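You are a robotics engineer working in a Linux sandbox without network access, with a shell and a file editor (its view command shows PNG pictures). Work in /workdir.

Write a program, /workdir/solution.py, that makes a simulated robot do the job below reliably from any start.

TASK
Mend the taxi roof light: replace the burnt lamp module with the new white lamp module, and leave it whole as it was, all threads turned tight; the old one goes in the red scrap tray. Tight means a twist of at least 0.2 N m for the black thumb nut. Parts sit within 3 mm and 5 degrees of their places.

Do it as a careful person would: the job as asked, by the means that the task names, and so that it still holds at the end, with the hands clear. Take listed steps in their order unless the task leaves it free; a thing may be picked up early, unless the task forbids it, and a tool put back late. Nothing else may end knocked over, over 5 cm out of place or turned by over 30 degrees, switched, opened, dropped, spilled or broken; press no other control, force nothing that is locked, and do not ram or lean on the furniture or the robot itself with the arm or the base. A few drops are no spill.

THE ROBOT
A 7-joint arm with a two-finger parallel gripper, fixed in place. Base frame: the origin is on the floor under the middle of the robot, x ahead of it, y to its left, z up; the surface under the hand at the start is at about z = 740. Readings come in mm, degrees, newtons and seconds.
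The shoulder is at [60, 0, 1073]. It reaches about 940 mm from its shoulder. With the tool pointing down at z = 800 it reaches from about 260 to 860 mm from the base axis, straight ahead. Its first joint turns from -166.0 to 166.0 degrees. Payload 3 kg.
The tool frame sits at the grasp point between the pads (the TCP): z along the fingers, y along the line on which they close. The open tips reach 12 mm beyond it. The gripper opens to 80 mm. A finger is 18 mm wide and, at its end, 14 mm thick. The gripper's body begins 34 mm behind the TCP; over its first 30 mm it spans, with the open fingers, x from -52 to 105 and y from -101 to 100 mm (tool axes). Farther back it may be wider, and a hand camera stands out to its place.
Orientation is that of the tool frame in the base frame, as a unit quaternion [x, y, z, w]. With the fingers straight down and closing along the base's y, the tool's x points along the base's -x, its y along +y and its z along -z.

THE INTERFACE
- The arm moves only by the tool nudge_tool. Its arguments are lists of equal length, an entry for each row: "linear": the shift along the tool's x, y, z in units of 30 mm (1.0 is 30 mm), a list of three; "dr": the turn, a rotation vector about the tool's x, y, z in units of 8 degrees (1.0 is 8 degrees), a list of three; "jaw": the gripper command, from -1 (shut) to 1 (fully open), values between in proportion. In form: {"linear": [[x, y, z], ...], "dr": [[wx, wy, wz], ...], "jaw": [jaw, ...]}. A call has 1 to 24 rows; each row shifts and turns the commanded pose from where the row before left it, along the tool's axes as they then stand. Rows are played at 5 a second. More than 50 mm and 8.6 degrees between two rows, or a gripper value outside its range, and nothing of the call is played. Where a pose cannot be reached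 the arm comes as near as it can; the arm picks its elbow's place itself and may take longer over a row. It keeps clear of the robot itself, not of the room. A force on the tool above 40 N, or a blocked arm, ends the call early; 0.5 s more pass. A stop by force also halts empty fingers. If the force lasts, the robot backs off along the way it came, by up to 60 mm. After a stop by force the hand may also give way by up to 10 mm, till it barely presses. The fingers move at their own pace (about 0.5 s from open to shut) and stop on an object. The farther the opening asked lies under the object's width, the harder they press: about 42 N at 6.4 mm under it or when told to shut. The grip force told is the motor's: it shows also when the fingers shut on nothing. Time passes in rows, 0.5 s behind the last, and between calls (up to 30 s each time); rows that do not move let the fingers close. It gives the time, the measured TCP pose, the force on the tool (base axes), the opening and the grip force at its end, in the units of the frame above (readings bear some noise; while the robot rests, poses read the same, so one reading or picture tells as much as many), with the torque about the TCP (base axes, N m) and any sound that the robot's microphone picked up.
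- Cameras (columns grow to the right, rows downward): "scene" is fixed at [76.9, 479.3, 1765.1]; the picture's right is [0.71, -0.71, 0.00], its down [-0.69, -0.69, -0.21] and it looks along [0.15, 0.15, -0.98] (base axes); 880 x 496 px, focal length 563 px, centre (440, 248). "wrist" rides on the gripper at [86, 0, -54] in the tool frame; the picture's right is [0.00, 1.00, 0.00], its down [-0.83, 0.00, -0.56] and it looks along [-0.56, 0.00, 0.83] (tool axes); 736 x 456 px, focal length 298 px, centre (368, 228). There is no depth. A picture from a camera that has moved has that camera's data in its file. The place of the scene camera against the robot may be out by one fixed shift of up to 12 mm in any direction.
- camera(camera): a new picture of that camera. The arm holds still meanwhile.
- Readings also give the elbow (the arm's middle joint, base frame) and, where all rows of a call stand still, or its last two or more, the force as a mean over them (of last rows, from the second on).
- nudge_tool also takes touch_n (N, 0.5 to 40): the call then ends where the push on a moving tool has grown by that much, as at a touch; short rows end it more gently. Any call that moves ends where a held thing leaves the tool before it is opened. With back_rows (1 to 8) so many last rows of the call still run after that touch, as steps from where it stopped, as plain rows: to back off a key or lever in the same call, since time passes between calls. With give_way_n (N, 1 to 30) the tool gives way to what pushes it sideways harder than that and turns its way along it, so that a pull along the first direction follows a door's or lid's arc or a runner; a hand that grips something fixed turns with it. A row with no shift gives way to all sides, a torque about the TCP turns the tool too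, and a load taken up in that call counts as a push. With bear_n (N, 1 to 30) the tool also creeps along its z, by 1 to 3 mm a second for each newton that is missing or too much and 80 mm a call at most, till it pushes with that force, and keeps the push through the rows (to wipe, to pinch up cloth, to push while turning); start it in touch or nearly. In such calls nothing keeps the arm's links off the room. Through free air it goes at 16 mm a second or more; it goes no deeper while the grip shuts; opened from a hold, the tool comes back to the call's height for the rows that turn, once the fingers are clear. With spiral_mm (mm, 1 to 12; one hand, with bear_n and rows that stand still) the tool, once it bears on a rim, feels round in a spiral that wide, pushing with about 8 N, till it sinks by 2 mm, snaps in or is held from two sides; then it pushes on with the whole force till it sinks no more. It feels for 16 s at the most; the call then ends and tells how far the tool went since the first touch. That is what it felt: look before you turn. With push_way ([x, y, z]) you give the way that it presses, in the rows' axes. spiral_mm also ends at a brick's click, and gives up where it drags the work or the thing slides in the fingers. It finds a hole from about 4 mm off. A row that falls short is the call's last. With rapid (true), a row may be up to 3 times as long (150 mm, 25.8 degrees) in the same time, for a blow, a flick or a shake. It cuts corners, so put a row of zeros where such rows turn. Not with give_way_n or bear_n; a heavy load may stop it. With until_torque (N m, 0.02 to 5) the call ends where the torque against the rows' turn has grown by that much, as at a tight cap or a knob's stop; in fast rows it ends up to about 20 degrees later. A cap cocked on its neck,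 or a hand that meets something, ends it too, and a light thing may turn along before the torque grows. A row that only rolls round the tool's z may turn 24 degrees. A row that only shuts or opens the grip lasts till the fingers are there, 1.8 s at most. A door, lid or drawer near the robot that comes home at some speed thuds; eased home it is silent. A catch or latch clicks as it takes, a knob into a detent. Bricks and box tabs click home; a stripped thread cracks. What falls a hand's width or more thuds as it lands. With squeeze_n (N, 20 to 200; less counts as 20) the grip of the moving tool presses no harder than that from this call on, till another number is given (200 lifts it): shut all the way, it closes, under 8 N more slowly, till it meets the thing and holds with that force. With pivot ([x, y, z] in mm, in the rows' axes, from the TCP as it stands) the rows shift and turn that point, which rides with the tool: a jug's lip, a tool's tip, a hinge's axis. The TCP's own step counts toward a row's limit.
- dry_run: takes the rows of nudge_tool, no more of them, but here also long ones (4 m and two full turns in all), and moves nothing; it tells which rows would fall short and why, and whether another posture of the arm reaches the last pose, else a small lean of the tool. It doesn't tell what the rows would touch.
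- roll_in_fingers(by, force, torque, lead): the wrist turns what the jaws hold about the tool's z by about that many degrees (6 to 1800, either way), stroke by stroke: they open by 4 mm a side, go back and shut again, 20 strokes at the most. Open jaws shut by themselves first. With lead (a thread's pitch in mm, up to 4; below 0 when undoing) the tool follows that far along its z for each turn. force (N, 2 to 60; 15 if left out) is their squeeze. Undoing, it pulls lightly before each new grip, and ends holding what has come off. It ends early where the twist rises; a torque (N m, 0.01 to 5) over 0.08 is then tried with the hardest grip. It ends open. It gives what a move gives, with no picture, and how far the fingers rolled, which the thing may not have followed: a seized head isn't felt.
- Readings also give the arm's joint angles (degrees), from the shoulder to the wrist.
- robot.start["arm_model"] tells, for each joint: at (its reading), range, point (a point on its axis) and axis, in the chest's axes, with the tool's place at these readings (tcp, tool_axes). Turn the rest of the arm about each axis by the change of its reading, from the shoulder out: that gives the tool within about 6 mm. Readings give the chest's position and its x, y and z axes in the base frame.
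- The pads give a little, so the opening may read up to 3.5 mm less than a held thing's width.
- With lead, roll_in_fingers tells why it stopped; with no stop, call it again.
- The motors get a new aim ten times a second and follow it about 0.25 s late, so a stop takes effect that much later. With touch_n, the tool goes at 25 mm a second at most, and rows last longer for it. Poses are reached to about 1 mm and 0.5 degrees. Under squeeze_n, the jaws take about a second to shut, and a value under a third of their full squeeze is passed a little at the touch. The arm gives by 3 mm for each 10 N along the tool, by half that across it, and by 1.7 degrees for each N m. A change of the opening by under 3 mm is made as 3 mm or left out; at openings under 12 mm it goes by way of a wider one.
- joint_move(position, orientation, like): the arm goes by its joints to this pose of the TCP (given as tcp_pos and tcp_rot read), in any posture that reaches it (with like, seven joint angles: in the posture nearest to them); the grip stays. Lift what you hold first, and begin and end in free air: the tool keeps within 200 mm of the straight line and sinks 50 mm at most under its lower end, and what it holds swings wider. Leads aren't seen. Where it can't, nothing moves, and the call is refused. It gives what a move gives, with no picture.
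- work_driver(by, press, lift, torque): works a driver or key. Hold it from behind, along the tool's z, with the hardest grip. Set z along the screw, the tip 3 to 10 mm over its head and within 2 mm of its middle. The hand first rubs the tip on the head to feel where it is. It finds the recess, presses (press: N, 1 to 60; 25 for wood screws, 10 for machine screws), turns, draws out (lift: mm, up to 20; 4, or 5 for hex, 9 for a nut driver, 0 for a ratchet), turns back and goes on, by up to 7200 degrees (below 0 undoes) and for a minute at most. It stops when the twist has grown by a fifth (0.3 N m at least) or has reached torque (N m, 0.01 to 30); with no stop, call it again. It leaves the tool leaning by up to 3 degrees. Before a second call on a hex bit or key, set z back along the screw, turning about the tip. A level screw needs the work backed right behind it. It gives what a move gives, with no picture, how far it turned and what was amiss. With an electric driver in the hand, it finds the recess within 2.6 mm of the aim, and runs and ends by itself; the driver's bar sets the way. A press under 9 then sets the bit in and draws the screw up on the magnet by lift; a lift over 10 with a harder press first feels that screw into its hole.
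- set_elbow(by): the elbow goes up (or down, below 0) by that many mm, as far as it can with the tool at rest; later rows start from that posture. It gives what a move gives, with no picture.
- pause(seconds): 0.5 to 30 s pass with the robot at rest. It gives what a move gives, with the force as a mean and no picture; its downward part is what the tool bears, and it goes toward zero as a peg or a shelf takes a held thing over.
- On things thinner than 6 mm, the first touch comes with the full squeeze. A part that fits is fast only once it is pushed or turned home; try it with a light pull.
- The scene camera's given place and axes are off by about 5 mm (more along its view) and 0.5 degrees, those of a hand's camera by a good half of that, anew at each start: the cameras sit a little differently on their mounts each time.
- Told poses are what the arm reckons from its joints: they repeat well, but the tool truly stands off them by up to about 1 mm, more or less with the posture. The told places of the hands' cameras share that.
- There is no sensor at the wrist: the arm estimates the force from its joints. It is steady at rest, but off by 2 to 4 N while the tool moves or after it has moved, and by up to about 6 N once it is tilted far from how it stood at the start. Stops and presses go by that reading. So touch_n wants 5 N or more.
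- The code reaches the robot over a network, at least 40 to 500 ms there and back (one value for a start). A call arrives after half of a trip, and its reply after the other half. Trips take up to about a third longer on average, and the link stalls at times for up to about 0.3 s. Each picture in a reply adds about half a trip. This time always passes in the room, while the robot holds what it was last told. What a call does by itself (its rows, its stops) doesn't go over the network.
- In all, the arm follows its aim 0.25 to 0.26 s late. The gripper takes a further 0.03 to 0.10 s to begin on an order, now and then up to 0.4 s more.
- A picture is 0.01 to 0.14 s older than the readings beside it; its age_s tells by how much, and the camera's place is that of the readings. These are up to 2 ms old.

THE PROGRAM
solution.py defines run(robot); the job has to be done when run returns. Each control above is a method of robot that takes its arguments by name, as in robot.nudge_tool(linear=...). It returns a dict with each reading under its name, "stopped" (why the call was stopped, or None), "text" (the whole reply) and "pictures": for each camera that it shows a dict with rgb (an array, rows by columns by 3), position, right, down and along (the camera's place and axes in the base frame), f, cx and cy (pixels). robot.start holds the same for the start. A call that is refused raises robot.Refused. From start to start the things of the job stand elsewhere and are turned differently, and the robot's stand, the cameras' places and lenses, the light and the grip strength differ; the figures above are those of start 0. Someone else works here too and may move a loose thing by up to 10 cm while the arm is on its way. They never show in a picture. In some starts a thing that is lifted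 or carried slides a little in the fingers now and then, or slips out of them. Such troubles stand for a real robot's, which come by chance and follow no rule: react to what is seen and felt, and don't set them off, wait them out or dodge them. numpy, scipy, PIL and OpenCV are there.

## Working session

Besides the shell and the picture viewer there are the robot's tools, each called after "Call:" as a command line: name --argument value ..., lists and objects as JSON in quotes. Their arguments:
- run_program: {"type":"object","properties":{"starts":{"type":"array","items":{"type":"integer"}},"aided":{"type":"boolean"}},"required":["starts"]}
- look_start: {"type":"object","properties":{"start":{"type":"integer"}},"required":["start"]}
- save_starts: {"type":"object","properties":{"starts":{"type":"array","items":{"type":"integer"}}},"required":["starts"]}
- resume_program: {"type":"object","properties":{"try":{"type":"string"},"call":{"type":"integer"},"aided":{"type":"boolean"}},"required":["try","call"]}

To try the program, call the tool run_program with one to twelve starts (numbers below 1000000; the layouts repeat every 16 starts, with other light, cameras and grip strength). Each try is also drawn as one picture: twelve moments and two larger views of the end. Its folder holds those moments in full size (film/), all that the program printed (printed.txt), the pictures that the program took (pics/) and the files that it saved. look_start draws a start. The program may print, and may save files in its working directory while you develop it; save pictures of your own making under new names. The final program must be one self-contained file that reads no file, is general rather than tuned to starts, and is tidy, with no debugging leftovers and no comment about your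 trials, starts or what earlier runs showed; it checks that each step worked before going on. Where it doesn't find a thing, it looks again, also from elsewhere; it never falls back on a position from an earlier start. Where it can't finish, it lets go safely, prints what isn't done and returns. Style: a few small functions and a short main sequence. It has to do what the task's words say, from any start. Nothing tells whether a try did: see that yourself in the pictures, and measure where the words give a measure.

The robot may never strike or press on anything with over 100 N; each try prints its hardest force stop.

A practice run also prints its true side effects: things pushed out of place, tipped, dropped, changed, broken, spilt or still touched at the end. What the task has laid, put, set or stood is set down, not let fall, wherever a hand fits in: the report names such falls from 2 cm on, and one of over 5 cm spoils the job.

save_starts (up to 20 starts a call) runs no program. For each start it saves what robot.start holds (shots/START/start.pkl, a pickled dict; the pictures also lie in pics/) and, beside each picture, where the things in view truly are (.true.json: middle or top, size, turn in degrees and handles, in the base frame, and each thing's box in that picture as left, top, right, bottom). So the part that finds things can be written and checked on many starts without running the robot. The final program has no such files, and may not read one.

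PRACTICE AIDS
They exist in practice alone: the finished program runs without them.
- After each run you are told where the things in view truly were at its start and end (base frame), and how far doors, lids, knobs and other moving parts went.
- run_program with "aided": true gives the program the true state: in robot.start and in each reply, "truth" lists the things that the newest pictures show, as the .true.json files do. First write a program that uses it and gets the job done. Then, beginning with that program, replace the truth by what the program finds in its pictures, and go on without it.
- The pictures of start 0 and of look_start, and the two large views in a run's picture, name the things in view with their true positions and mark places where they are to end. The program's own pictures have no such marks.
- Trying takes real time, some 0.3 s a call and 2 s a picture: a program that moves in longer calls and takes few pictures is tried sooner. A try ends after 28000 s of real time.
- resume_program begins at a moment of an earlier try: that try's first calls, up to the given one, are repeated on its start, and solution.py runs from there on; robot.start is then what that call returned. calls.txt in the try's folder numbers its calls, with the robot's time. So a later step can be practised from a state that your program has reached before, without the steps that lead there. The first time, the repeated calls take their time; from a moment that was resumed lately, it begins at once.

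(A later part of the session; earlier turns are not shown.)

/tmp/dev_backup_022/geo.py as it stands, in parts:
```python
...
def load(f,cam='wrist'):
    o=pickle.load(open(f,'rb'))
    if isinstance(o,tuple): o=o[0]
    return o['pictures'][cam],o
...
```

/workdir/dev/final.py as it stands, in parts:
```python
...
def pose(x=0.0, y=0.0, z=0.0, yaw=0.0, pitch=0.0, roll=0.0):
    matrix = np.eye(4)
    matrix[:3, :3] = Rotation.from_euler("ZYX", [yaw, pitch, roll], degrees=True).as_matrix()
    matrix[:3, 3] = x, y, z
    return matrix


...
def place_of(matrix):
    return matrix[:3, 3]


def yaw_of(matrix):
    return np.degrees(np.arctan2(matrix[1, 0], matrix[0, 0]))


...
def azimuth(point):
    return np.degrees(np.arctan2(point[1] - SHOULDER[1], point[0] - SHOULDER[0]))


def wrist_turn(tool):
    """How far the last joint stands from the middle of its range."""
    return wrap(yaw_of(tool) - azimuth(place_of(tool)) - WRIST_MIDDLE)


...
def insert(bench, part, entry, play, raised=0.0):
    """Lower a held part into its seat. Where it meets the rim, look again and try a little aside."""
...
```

Call:
run_program --starts '[100,101,102,103,104,105,106,107,108,109,110,111]' --aided false

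```text
start 100: the program ran to its end; ended at 1181 s after 640 calls; force stops 0; side effects: none; picture: runs/027_start100/film.png
truly, at the start (base frame, mm): roof light base middle [269.0, 692.0, 756.0], turned -42.0 degrees; yellow taxi hood middle [269.0, 692.0, 789.0], turned -42.0 degrees; white lamp module middle [201.0, 605.0, 747.0], turned -54.0 degrees; black thumb nut middle [166.0, 784.0, 767.0], turned -42.0 degrees; black thumb nut middle [371.0, 599.0, 767.0], turned -42.0 degrees; red scrap tray top [528.0, 515.0, 744.0], turned -117.0 degrees; red arrow face middle [648.0, 288.0, 758.0], turned 45.0 degrees; red scrap tray middle [528.0, 515.0, 757.0], turned -117.0 degrees
truly, at the end (base frame, mm): roof light base middle [269.0, 692.0, 756.0], turned -43.0 degrees; yellow taxi hood middle [269.0, 692.0, 789.0], turned -43.0 degrees; black thumb nut middle [167.0, 786.0, 767.0], turned 84.0 degrees; black thumb nut middle [371.0, 599.0, 767.0], turned -24.0 degrees; burnt lamp module middle [529.0, 514.0, 751.0], turned -117.0 degrees; red scrap tray top [528.0, 515.0, 744.0], turned -117.0 degrees
The light is mended.

start 101: the program ran to its end; ended at 1245 s after 649 calls; force stops 0; side effects: none; picture: runs/027_start101/film.png
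truly, at the start (base frame, mm): roof light base middle [337.0, 616.0, 756.0], turned -30.0 degrees; yellow taxi hood middle [337.0, 616.0, 789.0], turned -30.0 degrees; white lamp module middle [66.0, 595.0, 747.0], turned -34.0 degrees; black thumb nut middle [218.0, 684.0, 767.0], turned -30.0 degrees; black thumb nut middle [457.0, 548.0, 767.0], turned -30.0 degrees; red scrap tray top [472.0, 330.0, 744.0], turned 63.0 degrees; red arrow face middle [684.0, 111.0, 758.0], turned 45.0 degrees; red scrap tray middle [472.0, 330.0, 757.0], turned 63.0 degrees
truly, at the end (base frame, mm): roof light base middle [338.0, 616.0, 756.0], turned -30.0 degrees; yellow taxi hood middle [337.0, 617.0, 789.0], turned -30.0 degrees; black thumb nut middle [218.0, 684.0, 767.0], turned -158.0 degrees; black thumb nut middle [458.0, 548.0, 767.0], turned 132.0 degrees; burnt lamp module middle [471.0, 331.0, 751.0], turned -117.0 degrees; red scrap tray top [472.0, 330.0, 744.0], turned 63.0 degrees; red scrap tray middle [472.0, 330.0, 757.0], turned 63.0 degrees
refit_nut: the thumb nut is no longer where it was
The light is mended.

start 102: the program ran to its end; ended at 1275 s after 663 calls; force stops 0; side effects: none; picture: runs/027_start102/film.png
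truly, at the start (base frame, mm): roof light base middle [235.0, 590.0, 756.0], turned 5.0 degrees; yellow taxi hood middle [235.0, 590.0, 789.0], turned 5.0 degrees; white lamp module middle [147.0, 758.0, 747.0], turned -75.0 degrees; black thumb nut middle [97.0, 579.0, 767.0], turned 5.0 degrees; black thumb nut middle [372.0, 601.0, 767.0], turned 5.0 degrees; red scrap tray top [528.0, 387.0, 744.0], turned -15.0 degrees; red scrap tray middle [528.0, 387.0, 757.0], turned -15.0 degrees; red arrow face middle [613.0, 182.0, 758.0], turned 45.0 degrees
truly, at the end (base frame, mm): roof light base middle [235.0, 591.0, 756.0], turned 4.0 degrees; yellow taxi hood middle [235.0, 590.0, 789.0], turned 4.0 degrees; black thumb nut middle [97.0, 580.0, 767.0], turned -123.0 degrees; black thumb nut middle [373.0, 601.0, 767.0], turned 94.0 degrees; burnt lamp module middle [529.0, 388.0, 751.0], turned -105.0 degrees; red scrap tray top [528.0, 387.0, 744.0], turned -15.0 degrees
The light is mended.

start 103: the program ran to its end; ended at 1308 s after 679 calls; force stops 0; side effects: none; picture: runs/027_start103/film.png
truly, at the start (base frame, mm): roof light base middle [254.0, 697.0, 756.0], turned -44.0 degrees; yellow taxi hood middle [254.0, 697.0, 789.0], turned -44.0 degrees; white lamp module middle [114.0, 653.0, 747.0], turned -173.0 degrees; black thumb nut middle [155.0, 793.0, 767.0], turned -44.0 degrees; black thumb nut middle [353.0, 602.0, 767.0], turned -44.0 degrees; red scrap tray top [488.0, 580.0, 744.0], turned -35.0 degrees; red scrap tray middle [488.0, 580.0, 757.0], turned -35.0 degrees; red arrow face middle [613.0, 323.0, 758.0], turned 45.0 degrees
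truly, at the end (base frame, mm): roof light base middle [255.0, 699.0, 756.0], turned -44.0 degrees; yellow taxi hood middle [254.0, 699.0, 789.0], turned -44.0 degrees; black thumb nut middle [156.0, 795.0, 767.0], turned 118.0 degrees; black thumb nut middle [354.0, 603.0, 767.0], turned 86.0 degrees; burnt lamp module middle [487.0, 581.0, 751.0], turned -125.0 degrees; red scrap tray top [488.0, 580.0, 744.0], turned -35.0 degrees
refit_nut: the thumb nut is no longer where it was
refit_nut: the thumb nut is no longer where it was
The light is mended.

start 104: the program ran to its end; ended at 1244 s after 679 calls; force stops 0; side effects: none; picture: runs/027_start104/film.png
truly, at the start (base frame, mm): roof light base middle [343.0, 631.0, 756.0], turned -83.0 degrees; yellow taxi hood middle [343.0, 631.0, 789.0], turned -83.0 degrees; white lamp module middle [101.0, 646.0, 747.0], turned -127.0 degrees; black thumb nut middle [327.0, 768.0, 767.0], turned -83.0 degrees; black thumb nut middle [358.0, 494.0, 767.0], turned -83.0 degrees; red scrap tray top [566.0, 496.0, 744.0], turned -36.0 degrees; red arrow face middle [684.0, 252.0, 758.0], turned 45.0 degrees
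truly, at the end (base frame, mm): roof light base middle [342.0, 631.0, 756.0], turned -84.0 degrees; yellow taxi hood middle [342.0, 631.0, 789.0], turned -83.0 degrees; black thumb nut middle [327.0, 768.0, 767.0], turned 112.0 degrees; black thumb nut middle [358.0, 494.0, 767.0], turned -32.0 degrees; burnt lamp module middle [568.0, 498.0, 751.0], turned -126.0 degrees; red scrap tray top [566.0, 496.0, 744.0], turned -36.0 degrees
The light is mended.

start 105: the program ran to its end; ended at 1236 s after 649 calls; force stops 0; side effects: none; picture: runs/027_start105/film.png
truly, at the start (base frame, mm): roof light base middle [400.0, 602.0, 756.0], turned -91.0 degrees; yellow taxi hood middle [400.0, 602.0, 789.0], turned -91.0 degrees; white lamp module middle [263.0, 811.0, 747.0], turned -75.0 degrees; black thumb nut middle [403.0, 740.0, 767.0], turned -91.0 degrees; black thumb nut middle [397.0, 464.0, 767.0], turned -91.0 degrees; red scrap tray top [510.0, 328.0, 744.0], turned -37.0 degrees
truly, at the end (base frame, mm): roof light base middle [400.0, 602.0, 756.0], turned -91.0 degrees; yellow taxi hood middle [400.0, 601.0, 789.0], turned -91.0 degrees; black thumb nut middle [403.0, 740.0, 767.0], turned 107.0 degrees; black thumb nut middle [397.0, 464.0, 767.0], turned -134.0 degrees; burnt lamp module middle [511.0, 329.0, 751.0], turned -127.0 degrees; red scrap tray top [511.0, 328.0, 744.0], turned -37.0 degrees; red scrap tray middle [511.0, 328.0, 757.0], turned -37.0 degrees
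The light is mended.

start 106: the program ran to its end; ended at 1463 s after 799 calls; force stops 0; side effects: none; picture: runs/027_start106/film.png
truly, at the start (base frame, mm): roof light base middle [235.0, 703.0, 756.0], turned -50.0 degrees; yellow taxi hood middle [235.0, 703.0, 789.0], turned -50.0 degrees; white lamp module middle [64.0, 659.0, 747.0], turned -114.0 degrees; black thumb nut middle [146.0, 809.0, 767.0], turned -50.0 degrees; black thumb nut middle [324.0, 598.0, 767.0], turned -50.0 degrees; red scrap tray top [520.0, 602.0, 744.0], turned -76.0 degrees; red scrap tray middle [520.0, 602.0, 757.0], turned -76.0 degrees
truly, at the end (base frame, mm): roof light base middle [235.0, 703.0, 756.0], turned -50.0 degrees; yellow taxi hood middle [236.0, 703.0, 789.0], turned -50.0 degrees; black thumb nut middle [147.0, 809.0, 767.0], turned 140.0 degrees; black thumb nut middle [324.0, 597.0, 767.0], turned -149.0 degrees; burnt lamp module middle [519.0, 603.0, 751.0], turned -166.0 degrees; red scrap tray top [521.0, 602.0, 744.0], turned -76.0 degrees
refit_hood: the hood slipped out of the fingers
refit_nut: the thumb nut is no longer where it was
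The light is mended.

start 107: the program ran to its end; ended at 1267 s after 619 calls; force stops 0; side effects: none; picture: runs/027_start107/film.png
truly, at the start (base frame, mm): roof light base middle [104.0, 574.0, 756.0], turned -50.0 degrees; yellow taxi hood middle [104.0, 574.0, 789.0], turned -50.0 degrees; white lamp module middle [242.0, 559.0, 747.0], turned -18.0 degrees; black thumb nut middle [15.0, 679.0, 767.0], turned -50.0 degrees; black thumb nut middle [193.0, 469.0, 767.0], turned -50.0 degrees; red scrap tray top [405.0, 461.0, 744.0], turned 19.0 degrees; red arrow face middle [648.0, 217.0, 758.0], turned 45.0 degrees; red scrap tray middle [405.0, 461.0, 757.0], turned 19.0 degrees
truly, at the end (base frame, mm): roof light base middle [102.0, 574.0, 756.0], turned -50.0 degrees; yellow taxi hood middle [102.0, 573.0, 789.0], turned -49.0 degrees; black thumb nut middle [12.0, 679.0, 767.0], turned -140.0 degrees; black thumb nut middle [191.0, 469.0, 767.0], turned 77.0 degrees; burnt lamp module middle [405.0, 464.0, 751.0], turned -70.0 degrees; red scrap tray top [405.0, 461.0, 744.0], turned 19.0 degrees; red scrap tray middle [405.0, 461.0, 757.0], turned 19.0 degrees
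refit_nut: the thumb nut is no longer where it was
The light is mended.

start 108: the program ran to its end; ended at 27 s after 32 calls; force stops 0; side effects: none; picture: runs/027_start108/film.png
truly, at the start (base frame, mm): roof light base middle [223.0, 670.0, 756.0], turned -18.0 degrees; yellow taxi hood middle [223.0, 670.0, 789.0], turned -18.0 degrees; white lamp module middle [63.0, 840.0, 747.0], turned 148.0 degrees; black thumb nut middle [92.0, 712.0, 767.0], turned -18.0 degrees; black thumb nut middle [354.0, 627.0, 767.0], turned -18.0 degrees; red scrap tray top [410.0, 442.0, 744.0], turned -53.0 degrees
truly, at the end (base frame, mm): roof light base middle [223.0, 670.0, 756.0], turned -18.0 degrees; yellow taxi hood middle [223.0, 670.0, 789.0], turned -18.0 degrees; white lamp module middle [63.0, 840.0, 747.0], turned 148.0 degrees; black thumb nut middle [92.0, 712.0, 767.0], turned -18.0 degrees; black thumb nut middle [354.0, 627.0, 767.0], turned -18.0 degrees; red scrap tray top [410.0, 442.0, 744.0], turned -53.0 degrees
survey: the arm was stopped on its way
survey: the arm was stopped on its way
survey: the arm was stopped on its way
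survey: the arm was stopped on its way
survey: the arm was stopped on its way
survey: the arm was stopped on its way
survey: the arm was stopped on its way
survey: the arm was stopped on its way
Not done: survey, bring light near, remove nut, remove nut, remove hood, find burnt, scrap burnt, fit new, refit hood, refit nut, refit nut, return light, withdraw

start 109: the program ran to its end; ended at 1293 s after 651 calls; force stops 0; side effects: none; picture: runs/027_start109/film.png
truly, at the start (base frame, mm): roof light base middle [294.0, 689.0, 756.0], turned -4.0 degrees; yellow taxi hood middle [294.0, 689.0, 789.0], turned -4.0 degrees; white lamp module middle [181.0, 840.0, 747.0], turned -81.0 degrees; black thumb nut middle [156.0, 699.0, 767.0], turned -4.0 degrees; black thumb nut middle [432.0, 679.0, 767.0], turned -4.0 degrees; red scrap tray top [533.0, 576.0, 744.0], turned 162.0 degrees
truly, at the end (base frame, mm): roof light base middle [295.0, 689.0, 756.0], turned -5.0 degrees; yellow taxi hood middle [294.0, 689.0, 789.0], turned -5.0 degrees; black thumb nut middle [157.0, 700.0, 767.0], turned -23.0 degrees; black thumb nut middle [432.0, 678.0, 767.0], turned 50.0 degrees; burnt lamp module middle [535.0, 575.0, 751.0], turned -108.0 degrees; red scrap tray top [533.0, 576.0, 744.0], turned 162.0 degrees
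The light is mended.

start 110: the program ran to its end; ended at 1405 s after 800 calls; force stops 0; side effects: none; picture: runs/027_start110/film.png
truly, at the start (base frame, mm): roof light base middle [327.0, 724.0, 756.0], turned 2.0 degrees; yellow taxi hood middle [327.0, 724.0, 789.0], turned 2.0 degrees; white lamp module middle [214.0, 851.0, 747.0], turned 64.0 degrees; black thumb nut middle [189.0, 720.0, 767.0], turned 2.0 degrees; black thumb nut middle [465.0, 728.0, 767.0], turned 2.0 degrees; red scrap tray top [505.0, 545.0, 744.0], turned -38.0 degrees
truly, at the end (base frame, mm): roof light base middle [326.0, 724.0, 756.0], turned 2.0 degrees; yellow taxi hood middle [326.0, 724.0, 789.0], turned 2.0 degrees; black thumb nut middle [188.0, 719.0, 767.0], turned -127.0 degrees; black thumb nut middle [464.0, 728.0, 767.0], turned -17.0 degrees; burnt lamp module middle [504.0, 547.0, 751.0], turned 52.0 degrees; red scrap tray top [505.0, 546.0, 744.0], turned -38.0 degrees
fit_new: the new module did not click in
The light is mended.

start 111: the program ran to its end; ended at 1330 s after 608 calls; force stops 0; side effects: none; picture: runs/027_start111/film.png
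truly, at the start (base frame, mm): roof light base middle [682.0, 231.0, 756.0], turned -94.0 degrees; yellow taxi hood middle [682.0, 231.0, 789.0], turned -94.0 degrees; white lamp module middle [768.0, 206.0, 747.0], turned 73.0 degrees; black thumb nut middle [690.0, 369.0, 767.0], turned -94.0 degrees; black thumb nut middle [673.0, 94.0, 767.0], turned -94.0 degrees; red scrap tray top [685.0, -89.0, 744.0], turned -91.0 degrees; red scrap tray middle [685.0, -89.0, 757.0], turned -91.0 degrees; red arrow face middle [712.0, -305.0, 758.0], turned 0.0 degrees
truly, at the end (base frame, mm): roof light base middle [683.0, 232.0, 756.0], turned -93.0 degrees; yellow taxi hood middle [683.0, 231.0, 789.0], turned -93.0 degrees; black thumb nut middle [691.0, 370.0, 767.0], turned -148.0 degrees; black thumb nut middle [675.0, 94.0, 767.0], turned 34.0 degrees; burnt lamp module middle [684.0, -87.0, 751.0], turned 179.0 degrees; red scrap tray top [685.0, -89.0, 744.0], turned -91.0 degrees; red scrap tray middle [685.0, -89.0, 757.0], turned -91.0 degrees
The light is mended.
```

```bash
cd /workdir; head -40 runs/027_start108/log.txt | cut -c1-300; head -12 runs/027_start108/calls.txt
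```

```text
   0    0.0  survey
   2    2.6     * nudge_tool {'out of reach, approached as far as the arm can': "row 4 (row 4: the arm would meet the robot's body; short by 10.0 mm and 4.0 degrees)"} [-62.1, 373.0, 1090.8] F [-0.6, 2.1, 0.6] w 80.1
   2    2.6   !! survey Trouble('the arm was stopped on its way') w 80.1
   2    2.6  let_go
   4    5.6  survey
   6    6.7     * nudge_tool {'out of reach, approached as far as the arm can': "row 1 (row 1: the arm would meet the robot's body; short by 21.0 mm and 7.0 degrees)"} [-61.5, 372.6, 1131.1] F [-0.5, 1.2, 1.7] w 80.1
   6    6.7   !! survey Trouble('the arm was stopped on its way') w 80.1
   6    6.7  let_go
   8    9.4  survey
  10   10.5     * nudge_tool {'out of reach, approached as far as the arm can': "row 1 (row 1: the arm would meet the robot's body; short by 21.0 mm and 7.0 degrees)"} [-59.7, 373.4, 1168.8] F [0.3, 1.1, 1.0] w 80.1
  10   10.5   !! survey Trouble('the arm was stopped on its way') w 80.1
  10   10.5  let_go
  12   13.0  survey
  14   14.2     * nudge_tool {'out of reach, approached as far as the arm can': "row 1 (row 1: the arm would meet the robot's body; short by 25.0 mm and 7.0 degrees)"} [-57.8, 374.1, 1207.3] F [0.0, 1.1, 1.1] w 80.1
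  14   14.2   !! survey Trouble('the arm was stopped on its way') w 80.1
  14   14.2  let_go
  16   15.9     * nudge_tool {'out of reach, approached as far as the arm can': "row 1 (row 1: the arm would meet the robot's body; short by 9.0 mm and 0.0 degrees)"} [-57.9, 374.6, 1208.3] F [0.3, 1.3, -0.1] w 80.1
  16   15.9  survey
  18   17.0     * nudge_tool {'out of reach, approached as far as the arm can': "row 1 (row 1: the arm would meet the robot's body; short by 27.0 mm and 7.0 degrees)"} [-57.9, 374.5, 1208.2] F [0.3, 1.4, -0.1] w 80.1
  18   17.0   !! survey Trouble('the arm was stopped on its way') w 80.1
  18   17.0  let_go
  20   18.7     * nudge_tool {'out of reach, approached as far as the arm can': "row 1 (row 1: the arm would meet the robot's body; short by 10.0 mm and 0.0 degrees)"} [-57.9, 374.5, 1208.2] F [0.4, 1.4, -0.1] w 80.1
  20   18.7  survey
  22   19.8     * nudge_tool {'out of reach, approached as far as the arm can': "row 1 (row 1: the arm would meet the robot's body; short by 27.0 mm and 7.0 degrees)"} [-57.9, 374.5, 1208.2] F [0.4, 1.5, 0.0] w 80.1
  22   19.8   !! survey Trouble('the arm was stopped on its way') w 80.1
  22   19.8  let_go
  24   21.5     * nudge_tool {'out of reach, approached as far as the arm can': "row 1 (row 1: the arm would meet the robot's body; short by 10.0 mm and 0.0 degrees)"} [-57.9, 374.5, 1208.2] F [0.4, 1.4, 0.0] w 80.1
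  24   21.5  survey
  26   22.6     * nudge_tool {'out of reach, approached as far as the arm can': "row 1 (row 1: the arm would meet the robot's body; short by 27.0 mm and 7.0 degrees)"} [-57.9, 374.5, 1208.2] F [0.4, 1.5, -0.1] w 80.1
  26   22.6   !! survey Trouble('the arm was stopped on its way') w 80.1
  26   22.6  let_go
  28   24.3     * nudge_tool {'out of reach, approached as far as the arm can': "row 1 (row 1: the arm would meet the robot's body; short by 10.0 mm and 0.0 degrees)"} [-57.9, 374.5, 1208.2] F [0.4, 1.4, -0.1] w 80.1
  28   24.3  survey
  30   25.4     * nudge_tool {'out of reach, approached as far as the arm can': "row 1 (row 1: the arm would meet the robot's body; short by 27.0 mm and 7.0 degrees)"} [-57.9, 374.5, 1208.2] F [0.3, 1.4, -0.2] w 80.1
  30   25.4   !! survey Trouble('the arm was stopped on its way') w 80.1
  30   25.4  let_go
  32   27.1     * nudge_tool {'out of reach, approached as far as the arm can': "row 1 (row 1: the arm would meet the robot's body; short by 10.0 mm and 0.0 degrees)"} [-57.9, 374.5, 1208.2] F [0.3, 1.4, -0.1] w 80.1
  32   27.1  cpu 0.909900841
1 0.1 s camera
2 2.6 s nudge_tool
3 3.5 s nudge_tool
4 5.6 s nudge_tool
5 5.7 s camera
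6 6.7 s nudge_tool
7 7.5 s nudge_tool
8 9.4 s nudge_tool
9 9.6 s camera
10 10.5 s nudge_tool
11 11.4 s nudge_tool
12 13.0 s nudge_tool
```

```bash
cd /workdir; for s in 101 103 106 107; do echo == $s; grep -n -B5 -A12 'no longer' runs/027_start$s/log.txt | cut -c1-150; done | head -110; echo == 110; grep -n -B32 -A12 'did not click' runs/027_start110/log.txt | sed -e 's/the force on the tool changed.*got"/touch/' | cut -c1-180
```

```text
== 101
185- 342  686.6   pick thumb nut
186- 342  686.6    measure thumb nut -47.64
187- 345  691.6      fit thumb nut 1.00 d [-1.2   1.17  0.    0.16  0.    0.  ] v [345] 
188- 349  694.9    confirm thumb nut
189- 349  694.9     fit thumb nut 0.05 d [-1.06 -0.15  0.12 -0.14  0.    0.  ] v [349] 
190: 349  694.9    !! pick Trouble('the thumb nut is no longer where it was') w 46.8
191- 349  694.9  let_go
192- 351  697.8  refit_nut thumb nut
193- 351  697.8   measure light's base
194- 356  703.7     fit light's base 0.94 d [-0.47  0.56  0.   -0.01  0.    0.  ] v [354, 356] 
195- 356  703.7    fit light's base 0.94 d [ 0.03 -0.39  0.    0.    0.    0.  ] v [354] 
196- 356  703.7   pick thumb nut
197- 356  703.7    measure thumb nut -47.48
198- 359  708.5      fit thumb nut 0.05 d [-0.16  4.52  0.    0.88  0.    0.  ] v [359] 
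199- 359  708.5      fit thumb nut 0.06 d [ 3.51  1.68  0.   -3.41  0.    0.  ] v [359] 
200- 359  708.5      fit thumb nut 0.07 d [-3.04  7.37  0.   -7.68  0.    0.  ] v [359] 
201- 359  708.5      fit thumb nut 0.07 d [-1.41  1.58  0.   -2.73  0.    0.  ] v [359] 
202- 359  708.5      fit thumb nut 0.10 d [-4.06 -3.2   0.    2.37  0.    0.  ] v [359] 
== 103
192- 351  723.1      fit thumb nut 0.14 d [-2.75 -0.69  0.    1.22  0.    0.  ] v [351] 
193- 351  723.1      fit thumb nut 0.16 d [  0.13  -5.5    0.   -10.33   0.     0.  ] v [351] 
194- 351  723.1      fit thumb nut 0.98 d [10.11  0.3   0.   44.96  0.    0.  ] v [351] 
195- 355  726.9    confirm thumb nut
196- 355  726.9     fit thumb nut 1.00 d [0.01 0.12 0.12 6.87 0.   0.  ] v [355] 
197: 355  726.9    !! pick Trouble('the thumb nut is no longer where it was') w 46.8
198- 355  726.9  let_go
199- 357  730.1  refit_nut thumb nut
200- 357  730.1   measure light's base
201- 362  735.3     fit light's base 0.93 d [-0.86  0.03  0.   -0.03  0.    0.  ] v [360, 362] 
202- 362  735.3    fit light's base 0.95 d [0.23 0.04 0.   0.   0.   0.  ] v [360] 
203- 362  735.3   pick thumb nut
204- 362  735.3    measure thumb nut -45.00
205- 365  739.6      fit thumb nut 1.00 d [0.34 0.03 0.   8.84 0.   0.  ] v [365] 
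206- 369  743.5    confirm thumb nut
207- 369  743.5     fit thumb nut 1.00 d [-0.26 -0.05 -0.02  0.08  0.    0.  ] v [369] 
208- 375  750.7    shut thumb nut 26.50
209- 376  752.3     = shut  [44.4, 707.1, 756.8] F [0.8, 1.0, 1.6] w 27.0 32.9 cpu0
--
275- 518 1008.0   pick thumb nut
276- 518 1008.0    measure thumb nut -90.15
277- 521 1014.0      fit thumb nut 0.98 d [-0.91  0.76  0.    5.68  0.    0.  ] v [521] 
278- 525 1017.2    confirm thumb nut
279- 525 1017.2     fit thumb nut 1.00 d [ 0.09 -0.11  0.21  7.32  0.    0.  ] v [525] 
280: 525 1017.2    !! pick Trouble('the thumb nut is no longer where it was') w 46.1
281- 525 1017.2  let_go
282- 527 1020.4  refit_nut thumb nut
283- 527 1020.4   measure light's base
284- 532 1027.8     fit light's base 0.90 d [-0.49 -0.34  0.   -0.15  0.    0.  ] v [530, 532] 
285- 532 1027.8    fit light's base 0.95 d [ 0.5   0.38  0.   -0.    0.    0.  ] v [532] 
286- 532 1027.8   pick thumb nut
287- 532 1027.8    measure thumb nut -84.47
288- 535 1031.5      fit thumb nut 1.00 d [0.14 0.09 0.   9.44 0.   0.  ] v [535] 
289- 539 1035.0    confirm thumb nut
290- 539 1035.0     fit thumb nut 1.00 d [ 0.03 -0.17  0.12  0.24  0.    0.  ] v [539] 
291- 545 1042.3    shut thumb nut 26.50
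292- 546 1043.4     = shut  [465.1, 421.7, 757.0] F [1.3, 0.4, 0.7] w 27.0 32.7 cpu0
== 106
243- 420  874.9   pick thumb nut
244- 420  874.9    measure thumb nut -23.87
245- 423  879.1      fit thumb nut 1.00 d [-1.46 -0.37  0.   -3.58  0.    0.  ] v [423] 
246- 427  882.2    confirm thumb nut
247- 427  882.2     fit thumb nut 0.05 d [-4.44 -1.96  0.39  0.41  0.    0.  ] v [427] 
248: 427  882.2    !! pick Trouble('the thumb nut is no longer where it was') w 46.2
249- 427  882.2  let_go
250- 429  885.1  refit_nut thumb nut
251- 429  885.1   measure light's base
252- 434  889.9     fit light's base 0.96 d [ 0.1   0.04  0.   -0.1   0.    0.  ] v [432, 434] 
253- 434  889.9    fit light's base 0.97 d [ 0.22  0.17  0.   -0.    0.    0.  ] v [432] 
254- 434  889.9   pick thumb nut
255- 434  889.9    measure thumb nut -27.46
256- 437  893.9      fit thumb nut 0.09 d [-9.93  1.08  0.   -5.43  0.    0.  ] v [437] 
257- 437  893.9      fit thumb nut 0.09 d [-2.22 -4.11  0.    0.02  0.    0.  ] v [437] 
258- 437  893.9      fit thumb nut 0.01 d [-0.11  0.16  0.    0.    0.    0.  ] v [437] 
259- 437  893.9      fit thumb nut 0.17 d [-7.91  2.65  0.   -7.33  0.    0.  ] v [437] 
260- 437  893.9      fit thumb nut 0.08 d [0.39 6.88 0.   4.76 0.   0.  ] v [437] 
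== 107
176- 319  710.2   pick thumb nut
177- 319  710.2    measure thumb nut -61.65
178- 322  714.1      fit thumb nut 1.00 d [-1.32  0.7   0.    0.54  0.    0.  ] v [322] 
179- 325  716.6    confirm thumb nut
180- 325  716.6     fit thumb nut 0.09 d [-1.89  0.05  0.16  0.43  0.    0.  ] v [325] 
181: 325  716.6    !! pick Trouble('the thumb nut is no longer where it was') w 46.8
182- 325  716.6  let_go
183- 327  719.6  refit_nut thumb nut
184- 327  719.6   measure light's base
185- 332  725.9     fit light's base 0.96 d [-0.49 -0.17  0.    0.02  0.    0.  ] v [330, 332] 
186- 332  725.9    fit light's base 0.95 d [0.38 0.14 0.   0.   0.   0.  ] v [330] 
187- 332  725.9   pick thumb nut
188- 332  725.9    measure thumb nut -61.12
189- 335  730.0      fit thumb nut 0.19 d [1.88 0.02 0.   1.21 0.   0.  ] v [335] 
190- 335  730.0      fit thumb nut 0.06 d [ 2.46 -0.91  0.   -5.29  0.    0.  ] v [335] 
191- 335  730.0      fit thumb nut 0.13 d [ 1.49 -0.32  0.    3.18  0.    0.  ] v [335] 
192- 335  730.0      fit thumb nut 0.06 d [-5.12  3.13  0.   -0.36  0.    0.  ] v [335] 
193- 335  730.0      fit thumb nut 0.08 d [ 0.48 -1.98  0.   -4.78  0.    0.  ] v [335] 
== 110
159- 313  650.8      fit new module 0.98 d [0.42 0.65 0.   0.16 0.   0.  ] v [313] 
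160- 316  652.9    confirm new module
161- 316  652.9     fit new module 0.97 d [-0.36  0.2   0.43  0.09  0.    0.  ] v [316] 
162- 322  659.5    shut new module 17.50
163- 323  660.5     = shut  [540.8, 406.0, 756.1] F [0.5, 0.7, -0.1] w 17.1 42.2 cpu0
164- 323  660.5    lift new module
165- 324  662.2     = lift  [540.5, 405.3, 781.1] F [0.9, -0.2, -1.0] w 17.1 41.8 cpu0
166- 324  662.2   insert new module
167- 329  670.7    confirm light's base
168- 329  670.7     fit light's base 0.97 d [0.16 0.33 0.31 0.09 0.   0.  ] v [329] 
169- 329  670.7    check_hold new module 
170- 329  670.7      fit new module 0.77 d [ 0.26  0.16  2.18 -0.04  4.36  0.  ] v [329] 
171- 329  670.7      fit new module 0.80 d [ 0.14  0.16  4.96 -0.04  4.24 -0.  ] v [329] 
172- 329  670.7      fit new module 0.46 d [ 0.86  0.25 -0.19 -0.07 -4.62  0.  ] v [329] 
173- 329  670.7      fit new module 0.77 d [ 0.32  0.16 -1.78 -0.04  4.31 -0.  ] v [329] 
174- 329  670.7      fit new module 0.77 d [ 4.18  0.16  2.13 -0.04  4.4   0.  ] v [329] 
175- 329  670.7      fit new module 0.77 d [-3.65  0.16  2.23 -0.04  4.31 -0.  ] v [329] 
176- 329  670.7      fit new module 0.68 d [ 2.16  0.13 -0.01  0.03 -1.53  0.  ] v [329] 
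177- 329  670.7      fit new module 0.84 d [ 3.7   0.14  2.75 -0.01 -6.1   0.  ] v [329] 
178- 329  670.7      fit new module 0.62 d [-12.75  -0.13  -2.86   0.08   2.28  -0.  ] v [329] 
179- 329  670.7      fit new module 0.36 d [ 1.98  0.05  0.96 -0.01  4.75  0.  ] v [329] 
180- 329  670.7      fit new module 0.68 d [-2.93  0.1  -0.61  0.07  4.03  0.  ] v [329] 
181- 329  670.7      fit new module 0.39 d [-0.71  0.28  1.88  0.02 14.11 -0.  ] v [329] 
182- 329  670.7      fit new module 0.45 d [ 3.39  0.22  2.36 -0.03  0.86 -0.  ] v [329] 
183- 329  670.7      fit new module 0.77 d [ 0.58  0.16 -1.72 -0.04 -5.58 -0.  ] v [329] 
184- 329  670.7      fit new module 0.77 d [ 3.69  0.16  2.78 -0.04 -5.49 -0.  ] v [329] 
185- 329  670.7      fit new module 0.46 d [ 2.73  0.12  3.47  0.03 14.65 -0.  ] v [329] 
186- 329  670.7     = check_hold True [297.0, 677.1, 800.7] F [0.9, -0.4, -1.1] w 17.1 42.1 cpu1
187- 329  670.7    lower new module [298.52 677.57 754.31  -6.32   0.     0.  ] 5.00
188- 334  677.6     = lower 1.52 [299.9, 677.4, 775.9] F [-0.4, -2.7, 5.9] w 17.1 41.7 cpu0
189- 334  677.6   press_home new module
190- 335  681.2      * nudge_tool {'stopped': "stopped in row 14: touch} [299.7, 678.2, 773.8] F [0.5, -0.2, 2.6] w 17.1
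191: 335  681.2    !! press_home Trouble('the new module did not click in') w 17.1
192- 335  681.2  let_go
193- 336  682.9   park new module [0. 0. 0. 0. 0. 0.]
194- 336  682.9    free_spot new module  [0. 0. 0. 0. 0. 0.]
195- 336  682.9     = free_spot [555.   435.   740.    -6.61   0.     0.  ] [300.7, 677.3, 798.1] F [0.8, 0.8, -1.4] w 17.1 41.8 cpu3
196- 341  694.8    check_hold new module 
197- 341  694.8      fit new module 0.70 d [ 1.06 -0.12  0.32  0.01 -4.87  0.  ] v [341] 
198- 341  694.8      fit new module 0.58 d [ -1.45  -0.42  -0.73  -0.06 -10.78   0.  ] v [341] 
199- 341  694.8      fit new module 0.45 d [-1.72 -0.35 -0.53 -0.14 -6.75  0.  ] v [341] 
200- 341  694.8      fit new module 0.90 d [-1.85 -0.17  1.04 -0.   12.32 -0.  ] v [341] 
201- 341  694.8     = check_hold True [556.6, 435.5, 780.5] F [1.5, 0.2, -1.0] w 17.1 41.5 cpu0
202- 341  694.8    lower new module [555.   435.   740.    -6.61   0.     0.  ]
203- 346  700.5     = lower -0.24 [555.9, 435.7, 755.2] F [1.2, -0.5, 2.8] w 17.1 41.7 cpu0
```

Call:
save_starts --starts '[108]'

```text
shots/108: start.pkl, pics/000_scene.true.json, pics/000_wrist.true.json
```

View /workdir/runs/027_start108/film.png

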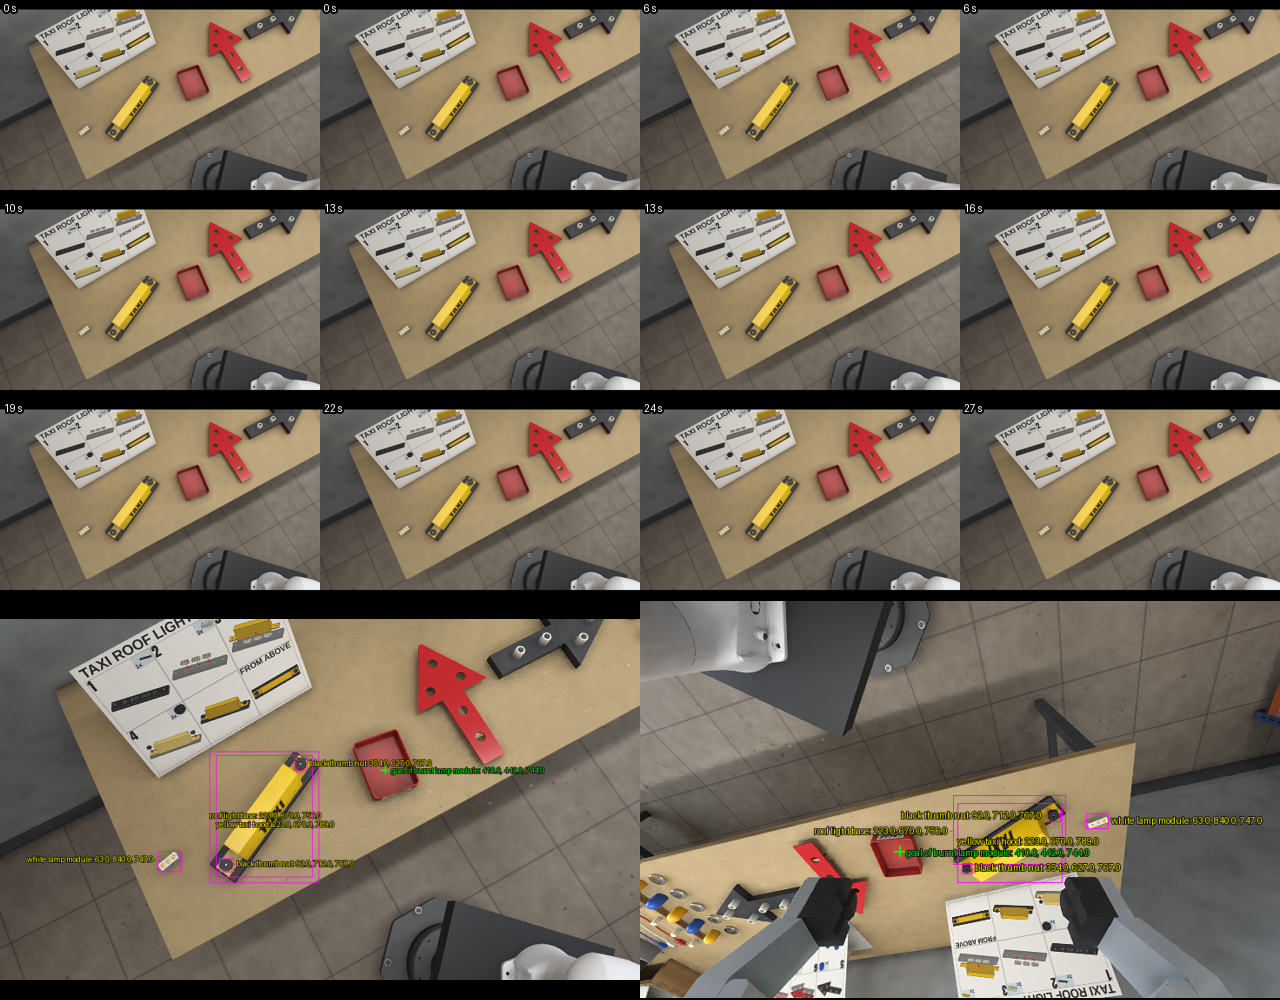

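```bash
cd /workdir; cat > dev/s1.py <<'E'
import pickle,glob,sys
sys.path.insert(0,'/workdir/dev')
from final import *
np.set_printoptions(precision=0,suppress=True,linewidth=200)
for d in sorted(glob.glob('/workdir/shots/*'),key=lambda d:int(d.split('/')[-1])):
    n=int(d.split('/')[-1])
    if n<int(sys.argv[1]): continue
    s=pickle.load(open(d+'/start.pkl','rb')); p=s['pictures']['scene']; pos=np.array(p['position']); al=np.array(p['along']); mid=pos+al*(740-pos[2])/al[2]
    T=pose(*s['tcp_pos']); T[:3,:3]=Rotation.from_quat(s['tcp_rot']).as_matrix()
    print(n,n%16,np.array(s['tcp_pos']),'az',round(azimuth(place_of(T))),'yaw',round(yaw_of(T)),'wt',round(wrist_turn(T)),'J',np.array(s['joint angles']),'mid',mid[:2],round(azimuth(mid)),'chest',np.array(s['chest position']),np.array(s['arm_model']['point'][0]))
E
python3 dev/s1.py 0
```

```text
0 0 [ 323.  362. 1088.] az 54 yaw -180 wt -99 J [ 61. -18.  -6. 135.  -2.  63.  56.] mid [234. 637.] 75 chest [  -0.    0. 1073.] [60.  0.  0.]
1 1 [ 360.  429. 1090.] az 55 yaw 180 wt -100 J [ 54.  -5.   1. 122.   0.  64.  55.] mid [354. 699.] 67 chest [  -0.   -0. 1073.] [60.  0.  0.]
2 2 [  48.  452. 1050.] az 92 yaw 180 wt -137 J [ 61. -17.  30. 138.  10.  57.  84.] mid [286. 691.] 72 chest [  -0.    0. 1073.] [60.  0.  0.]
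3 3 [  80.  407. 1004.] az 87 yaw 180 wt -133 J [ 71. -20.  16. 150.   7.  50.  82.] mid [322. 669.] 69 chest [   0.    0. 1073.] [60.  0.  0.]
4 4 [ 175.  517. 1061.] az 77 yaw -180 wt -122 J [ 77.  -2.   1. 123.  -0.  59.  78.] mid [419. 669.] 62 chest [   0.   -0. 1073.] [60.  0.  0.]
5 5 [ 331.  451. 1060.] az 59 yaw 180 wt -104 J [ 58.  -3.   1. 124.   0.  59.  59.] mid [371. 561.] 61 chest [  -0.    0. 1073.] [60.  0.  0.]
6 6 [-126.  468. 1070.] az 112 yaw -180 wt -157 J [ 82.  -8.  29. 127.   4.  60. 108.] mid [238. 501.] 70 chest [  -0.   -0. 1073.] [60.  0.  0.]
7 7 [ 401.  219. 1078.] az 33 yaw 180 wt -78 J [ 32. -25.   0. 144.   0.  62.  33.] mid [340. 693.] 68 chest [  -0.    0. 1073.] [60.  0.  0.]
8 8 [  73.  532. 1029.] az 89 yaw 180 wt -134 J [ 86.  -0.   3. 125.   0.  55.  89.] mid [474. 565.] 54 chest [  -0.    0. 1073.] [60.  0.  0.]
9 9 [ 101.  455. 1049.] az 85 yaw -180 wt -129 J [ 72. -14.  13. 138.   3.  57.  82.] mid [446. 510.] 53 chest [   0.    0. 1073.] [60.  0.  0.]
10 10 [ -39.  409. 1056.] az 104 yaw -180 wt -149 J [ 65. -26.  36. 143.  18.  60.  89.] mid [321. 666.] 69 chest [  -0.    0. 1073.] [60.  0.  0.]
11 11 [-201.  508. 1055.] az 117 yaw 180 wt -162 J [124.   5.  -6. 115.   1.  60. 117.] mid [257. 511.] 69 chest [   0.   -0. 1073.] [60.  0.  0.]
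12 12 [ 491.  260. 1087.] az 31 yaw 180 wt -76 J [ 31.  -8.   0. 126.   0.  62.  31.] mid [241. 584.] 73 chest [  -0.    0. 1073.] [60.  0.  0.]
13 13 [ 296.  382. 1011.] az 58 yaw 180 wt -103 J [ 58. -12.   1. 142.   0.  50.  58.] mid [383. 696.] 65 chest [  -0.   -0. 1073.] [60.  0.  0.]
14 14 [ 439.  207. 1029.] az 29 yaw -180 wt -74 J [ 27. -17.   1. 144.   0.  53.  28.] mid [411. 702.] 63 chest [   0.   -0. 1073.] [60.  0.  0.]
15 15 [ 385.  406. 1056.] az 51 yaw 180 wt -96 J [ 51.  -4.   0. 125.   0.  58.  51.] mid [722. 148.] 13 chest [   0.    0. 1073.] [60.  0.  0.]
16 0 [ 176.  412. 1052.] az 74 yaw -180 wt -119 J [ 73. -19.   1. 142.   1.  57.  74.] mid [229. 624.] 75 chest [   0.    0. 1073.] [60.  0.  0.]
17 1 [ 427.  227. 1080.] az 32 yaw -180 wt -77 J [ 31. -21.   1. 139.   0.  61.  32.] mid [392. 697.] 65 chest [  -0.   -0. 1073.] [60.  0.  0.]
18 2 [ 416.  375. 1006.] az 47 yaw -180 wt -91 J [ 46.  -1.   0. 130.   0.  51.  46.] mid [261. 718.] 74 chest [   0.   -0. 1073.] [60.  0.  0.]
19 3 [ -21.  402. 1059.] az 101 yaw 180 wt -146 J [ 62. -29.  37. 144.  20.  61.  86.] mid [311. 644.] 69 chest [  -0.    0. 1073.] [60.  0.  0.]
20 4 [  62.  512. 1081.] az 90 yaw -180 wt -135 J [ 66.  -7.  24. 124.   3.  62.  87.] mid [391. 641.] 63 chest [   0.   -0. 1073.] [60.  0.  0.]
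21 5 [ 270.  444. 1062.] az 65 yaw 180 wt -110 J [ 64.  -9.   0. 130.   0.  59.  65.] mid [416. 468.] 53 chest [  -0.   -0. 1073.] [60.  0.  0.]
22 6 [ 510.  232. 1015.] az 27 yaw 180 wt -72 J [ 26.  -3.   2. 131.   0.  52.  27.] mid [341. 525.] 62 chest [  -0.   -0. 1073.] [60.  0.  0.]
23 7 [ 376.  307. 1037.] az 44 yaw 180 wt -89 J [ 44. -16.   0. 142.   0.  55.  44.] mid [409. 607.] 60 chest [   0.   -0. 1073.] [60.  0.  0.]
24 8 [  47.  454. 1002.] az 92 yaw 180 wt -137 J [ 65. -12.  26. 142.   7.  49.  86.] mid [402. 568.] 59 chest [   0.   -0. 1073.] [60.  0.  0.]
25 9 [ 516.   77. 1102.] az 10 yaw 180 wt -55 J [  9. -16.   0. 132.   0.  64.  10.] mid [394. 513.] 57 chest [  -0.    0. 1073.] [60.  0.  0.]
26 10 [ 470.  193. 1039.] az 25 yaw 180 wt -70 J [ 25. -14.   0. 139.   0.  55.  25.] mid [335. 681.] 68 chest [  -0.    0. 1073.] [60.  0.  0.]
27 11 [ 186.  412. 1091.] az 73 yaw 180 wt -118 J [ 72. -21.   1. 138.   0.  63.  72.] mid [268. 498.] 67 chest [   0.   -0. 1073.] [60.  0.  0.]
28 12 [ 393.  381. 1106.] az 49 yaw 180 wt -94 J [ 47.  -8.   2. 123.   0.  65.  49.] mid [220. 796.] 79 chest [  -0.    0. 1073.] [60.  0.  0.]
29 13 [ 218.  352. 1092.] az 66 yaw -180 wt -111 J [ 65. -30.   1. 145.   0.  65.  65.] mid [377. 661.] 64 chest [  -0.   -0. 1073.] [60.  0.  0.]
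30 14 [ 357.  328. 1083.] az 48 yaw 180 wt -93 J [ 48. -19.   0. 137.   0.  62.  48.] mid [392. 674.] 64 chest [   0.   -0. 1073.] [60.  0.  0.]
31 15 [ 367.  303. 1047.] az 45 yaw 180 wt -90 J [ 44. -18.   0. 142.   0.  56.  45.] mid [848. 103.] 7 chest [   0.   -0. 1073.] [60.  0.  0.]
32 0 [  83.  453. 1101.] az 87 yaw 180 wt -132 J [ 66. -19.  20. 133.   7.  65.  81.] mid [247. 658.] 74 chest [  -0.   -0. 1073.] [60.  0.  0.]
33 1 [ -21.  428. 1107.] az 101 yaw -180 wt -146 J [ 61. -26.  35. 135.  16.  68.  87.] mid [394. 706.] 65 chest [   0.    0. 1073.] [60.  0.  0.]
34 2 [ 339.  389. 1049.] az 54 yaw 180 wt -99 J [ 54. -10.   1. 134.   0.  56.  54.] mid [260. 629.] 72 chest [   0.   -0. 1073.] [60.  0.  0.]
35 3 [  -3.  380. 1080.] az 99 yaw 180 wt -144 J [ 68. -34.  29. 146.  17.  65.  85.] mid [310. 636.] 69 chest [   0.    0. 1073.] [60.  0.  0.]
108 12 [-128.  351. 1109.] az 118 yaw -180 wt -163 J [ 56. -48.  50. 139.  36.  79.  87.] mid [296. 562.] 67 chest [   0.    0. 1073.] [60.  0.  0.]
```

Call:
save_starts --starts '[200,201,202,203,204,205,206,207,208,209,210,211,212,213,214,215,216,217,218,219]'

```text
shots/200: start.pkl, pics/000_scene.true.json, pics/000_wrist.true.json
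shots/201: start.pkl, pics/000_scene.true.json, pics/000_wrist.true.json
shots/202: start.pkl, pics/000_scene.true.json, pics/000_wrist.true.json
shots/203: start.pkl, pics/000_scene.true.json, pics/000_wrist.true.json
shots/204: start.pkl, pics/000_scene.true.json, pics/000_wrist.true.json
shots/205: start.pkl, pics/000_scene.true.json, pics/000_wrist.true.json
shots/206: start.pkl, pics/000_scene.true.json, pics/000_wrist.true.json
shots/207: start.pkl, pics/000_scene.true.json, pics/000_wrist.true.json
shots/208: start.pkl, pics/000_scene.true.json, pics/000_wrist.true.json
shots/209: start.pkl, pics/000_scene.true.json, pics/000_wrist.true.json
shots/210: start.pkl, pics/000_scene.true.json, pics/000_wrist.true.json
shots/211: start.pkl, pics/000_scene.true.json, pics/000_wrist.true.json
shots/212: start.pkl, pics/000_scene.true.json, pics/000_wrist.true.json
shots/213: start.pkl, pics/000_scene.true.json, pics/000_wrist.true.json
shots/214: start.pkl, pics/000_scene.true.json, pics/000_wrist.true.json
shots/215: start.pkl, pics/000_scene.true.json, pics/000_wrist.true.json
shots/216: start.pkl, pics/000_scene.true.json, pics/000_wrist.true.json
shots/217: start.pkl, pics/000_scene.true.json, pics/000_wrist.true.json
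shots/218: start.pkl, pics/000_scene.true.json, pics/000_wrist.true.json
shots/219: start.pkl, pics/000_scene.true.json, pics/000_wrist.true.json
```

Call:
save_starts --starts '[220,223,224,226,234,235,236,239,240,242,250,251,252,255,256,258,266,267,268,271]'

```text
shots/220: start.pkl, pics/000_scene.true.json, pics/000_wrist.true.json
shots/223: start.pkl, pics/000_scene.true.json, pics/000_wrist.true.json
shots/224: start.pkl, pics/000_scene.true.json, pics/000_wrist.true.json
shots/226: start.pkl, pics/000_scene.true.json, pics/000_wrist.true.json
shots/234: start.pkl, pics/000_scene.true.json, pics/000_wrist.true.json
shots/235: start.pkl, pics/000_scene.true.json, pics/000_wrist.true.json
shots/236: start.pkl, pics/000_scene.true.json, pics/000_wrist.true.json
shots/239: start.pkl, pics/000_scene.true.json, pics/000_wrist.true.json
shots/240: start.pkl, pics/000_scene.true.json, pics/000_wrist.true.json
shots/242: start.pkl, pics/000_scene.true.json, pics/000_wrist.true.json
shots/250: start.pkl, pics/000_scene.true.json, pics/000_wrist.true.json
shots/251: start.pkl, pics/000_scene.true.json, pics/000_wrist.true.json
shots/252: start.pkl, pics/000_scene.true.json, pics/000_wrist.true.json
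shots/255: start.pkl, pics/000_scene.true.json, pics/000_wrist.true.json
shots/256: start.pkl, pics/000_scene.true.json, pics/000_wrist.true.json
shots/258: start.pkl, pics/000_scene.true.json, pics/000_wrist.true.json
shots/266: start.pkl, pics/000_scene.true.json, pics/000_wrist.true.json
shots/267: start.pkl, pics/000_scene.true.json, pics/000_wrist.true.json
shots/268: start.pkl, pics/000_scene.true.json, pics/000_wrist.true.json
shots/271: start.pkl, pics/000_scene.true.json, pics/000_wrist.true.json
```

Call:
save_starts --starts '[272,274,283,284,287,288,299,300,303,304,315,316,319,320,331,332,335,336,347,363]'

```text
shots/272: start.pkl, pics/000_scene.true.json, pics/000_wrist.true.json
shots/274: start.pkl, pics/000_scene.true.json, pics/000_wrist.true.json
shots/283: start.pkl, pics/000_scene.true.json, pics/000_wrist.true.json
shots/284: start.pkl, pics/000_scene.true.json, pics/000_wrist.true.json
shots/287: start.pkl, pics/000_scene.true.json, pics/000_wrist.true.json
shots/288: start.pkl, pics/000_scene.true.json, pics/000_wrist.true.json
shots/299: start.pkl, pics/000_scene.true.json, pics/000_wrist.true.json
shots/300: start.pkl, pics/000_scene.true.json, pics/000_wrist.true.json
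shots/303: start.pkl, pics/000_scene.true.json, pics/000_wrist.true.json
shots/304: start.pkl, pics/000_scene.true.json, pics/000_wrist.true.json
shots/315: start.pkl, pics/000_scene.true.json, pics/000_wrist.true.json
shots/316: start.pkl, pics/000_scene.true.json, pics/000_wrist.true.json
shots/319: start.pkl, pics/000_scene.true.json, pics/000_wrist.true.json
shots/320: start.pkl, pics/000_scene.true.json, pics/000_wrist.true.json
shots/331: start.pkl, pics/000_scene.true.json, pics/000_wrist.true.json
shots/332: start.pkl, pics/000_scene.true.json, pics/000_wrist.true.json
shots/335: start.pkl, pics/000_scene.true.json, pics/000_wrist.true.json
shots/336: start.pkl, pics/000_scene.true.json, pics/000_wrist.true.json
shots/347: start.pkl, pics/000_scene.true.json, pics/000_wrist.true.json
shots/363: start.pkl, pics/000_scene.true.json, pics/000_wrist.true.json
```

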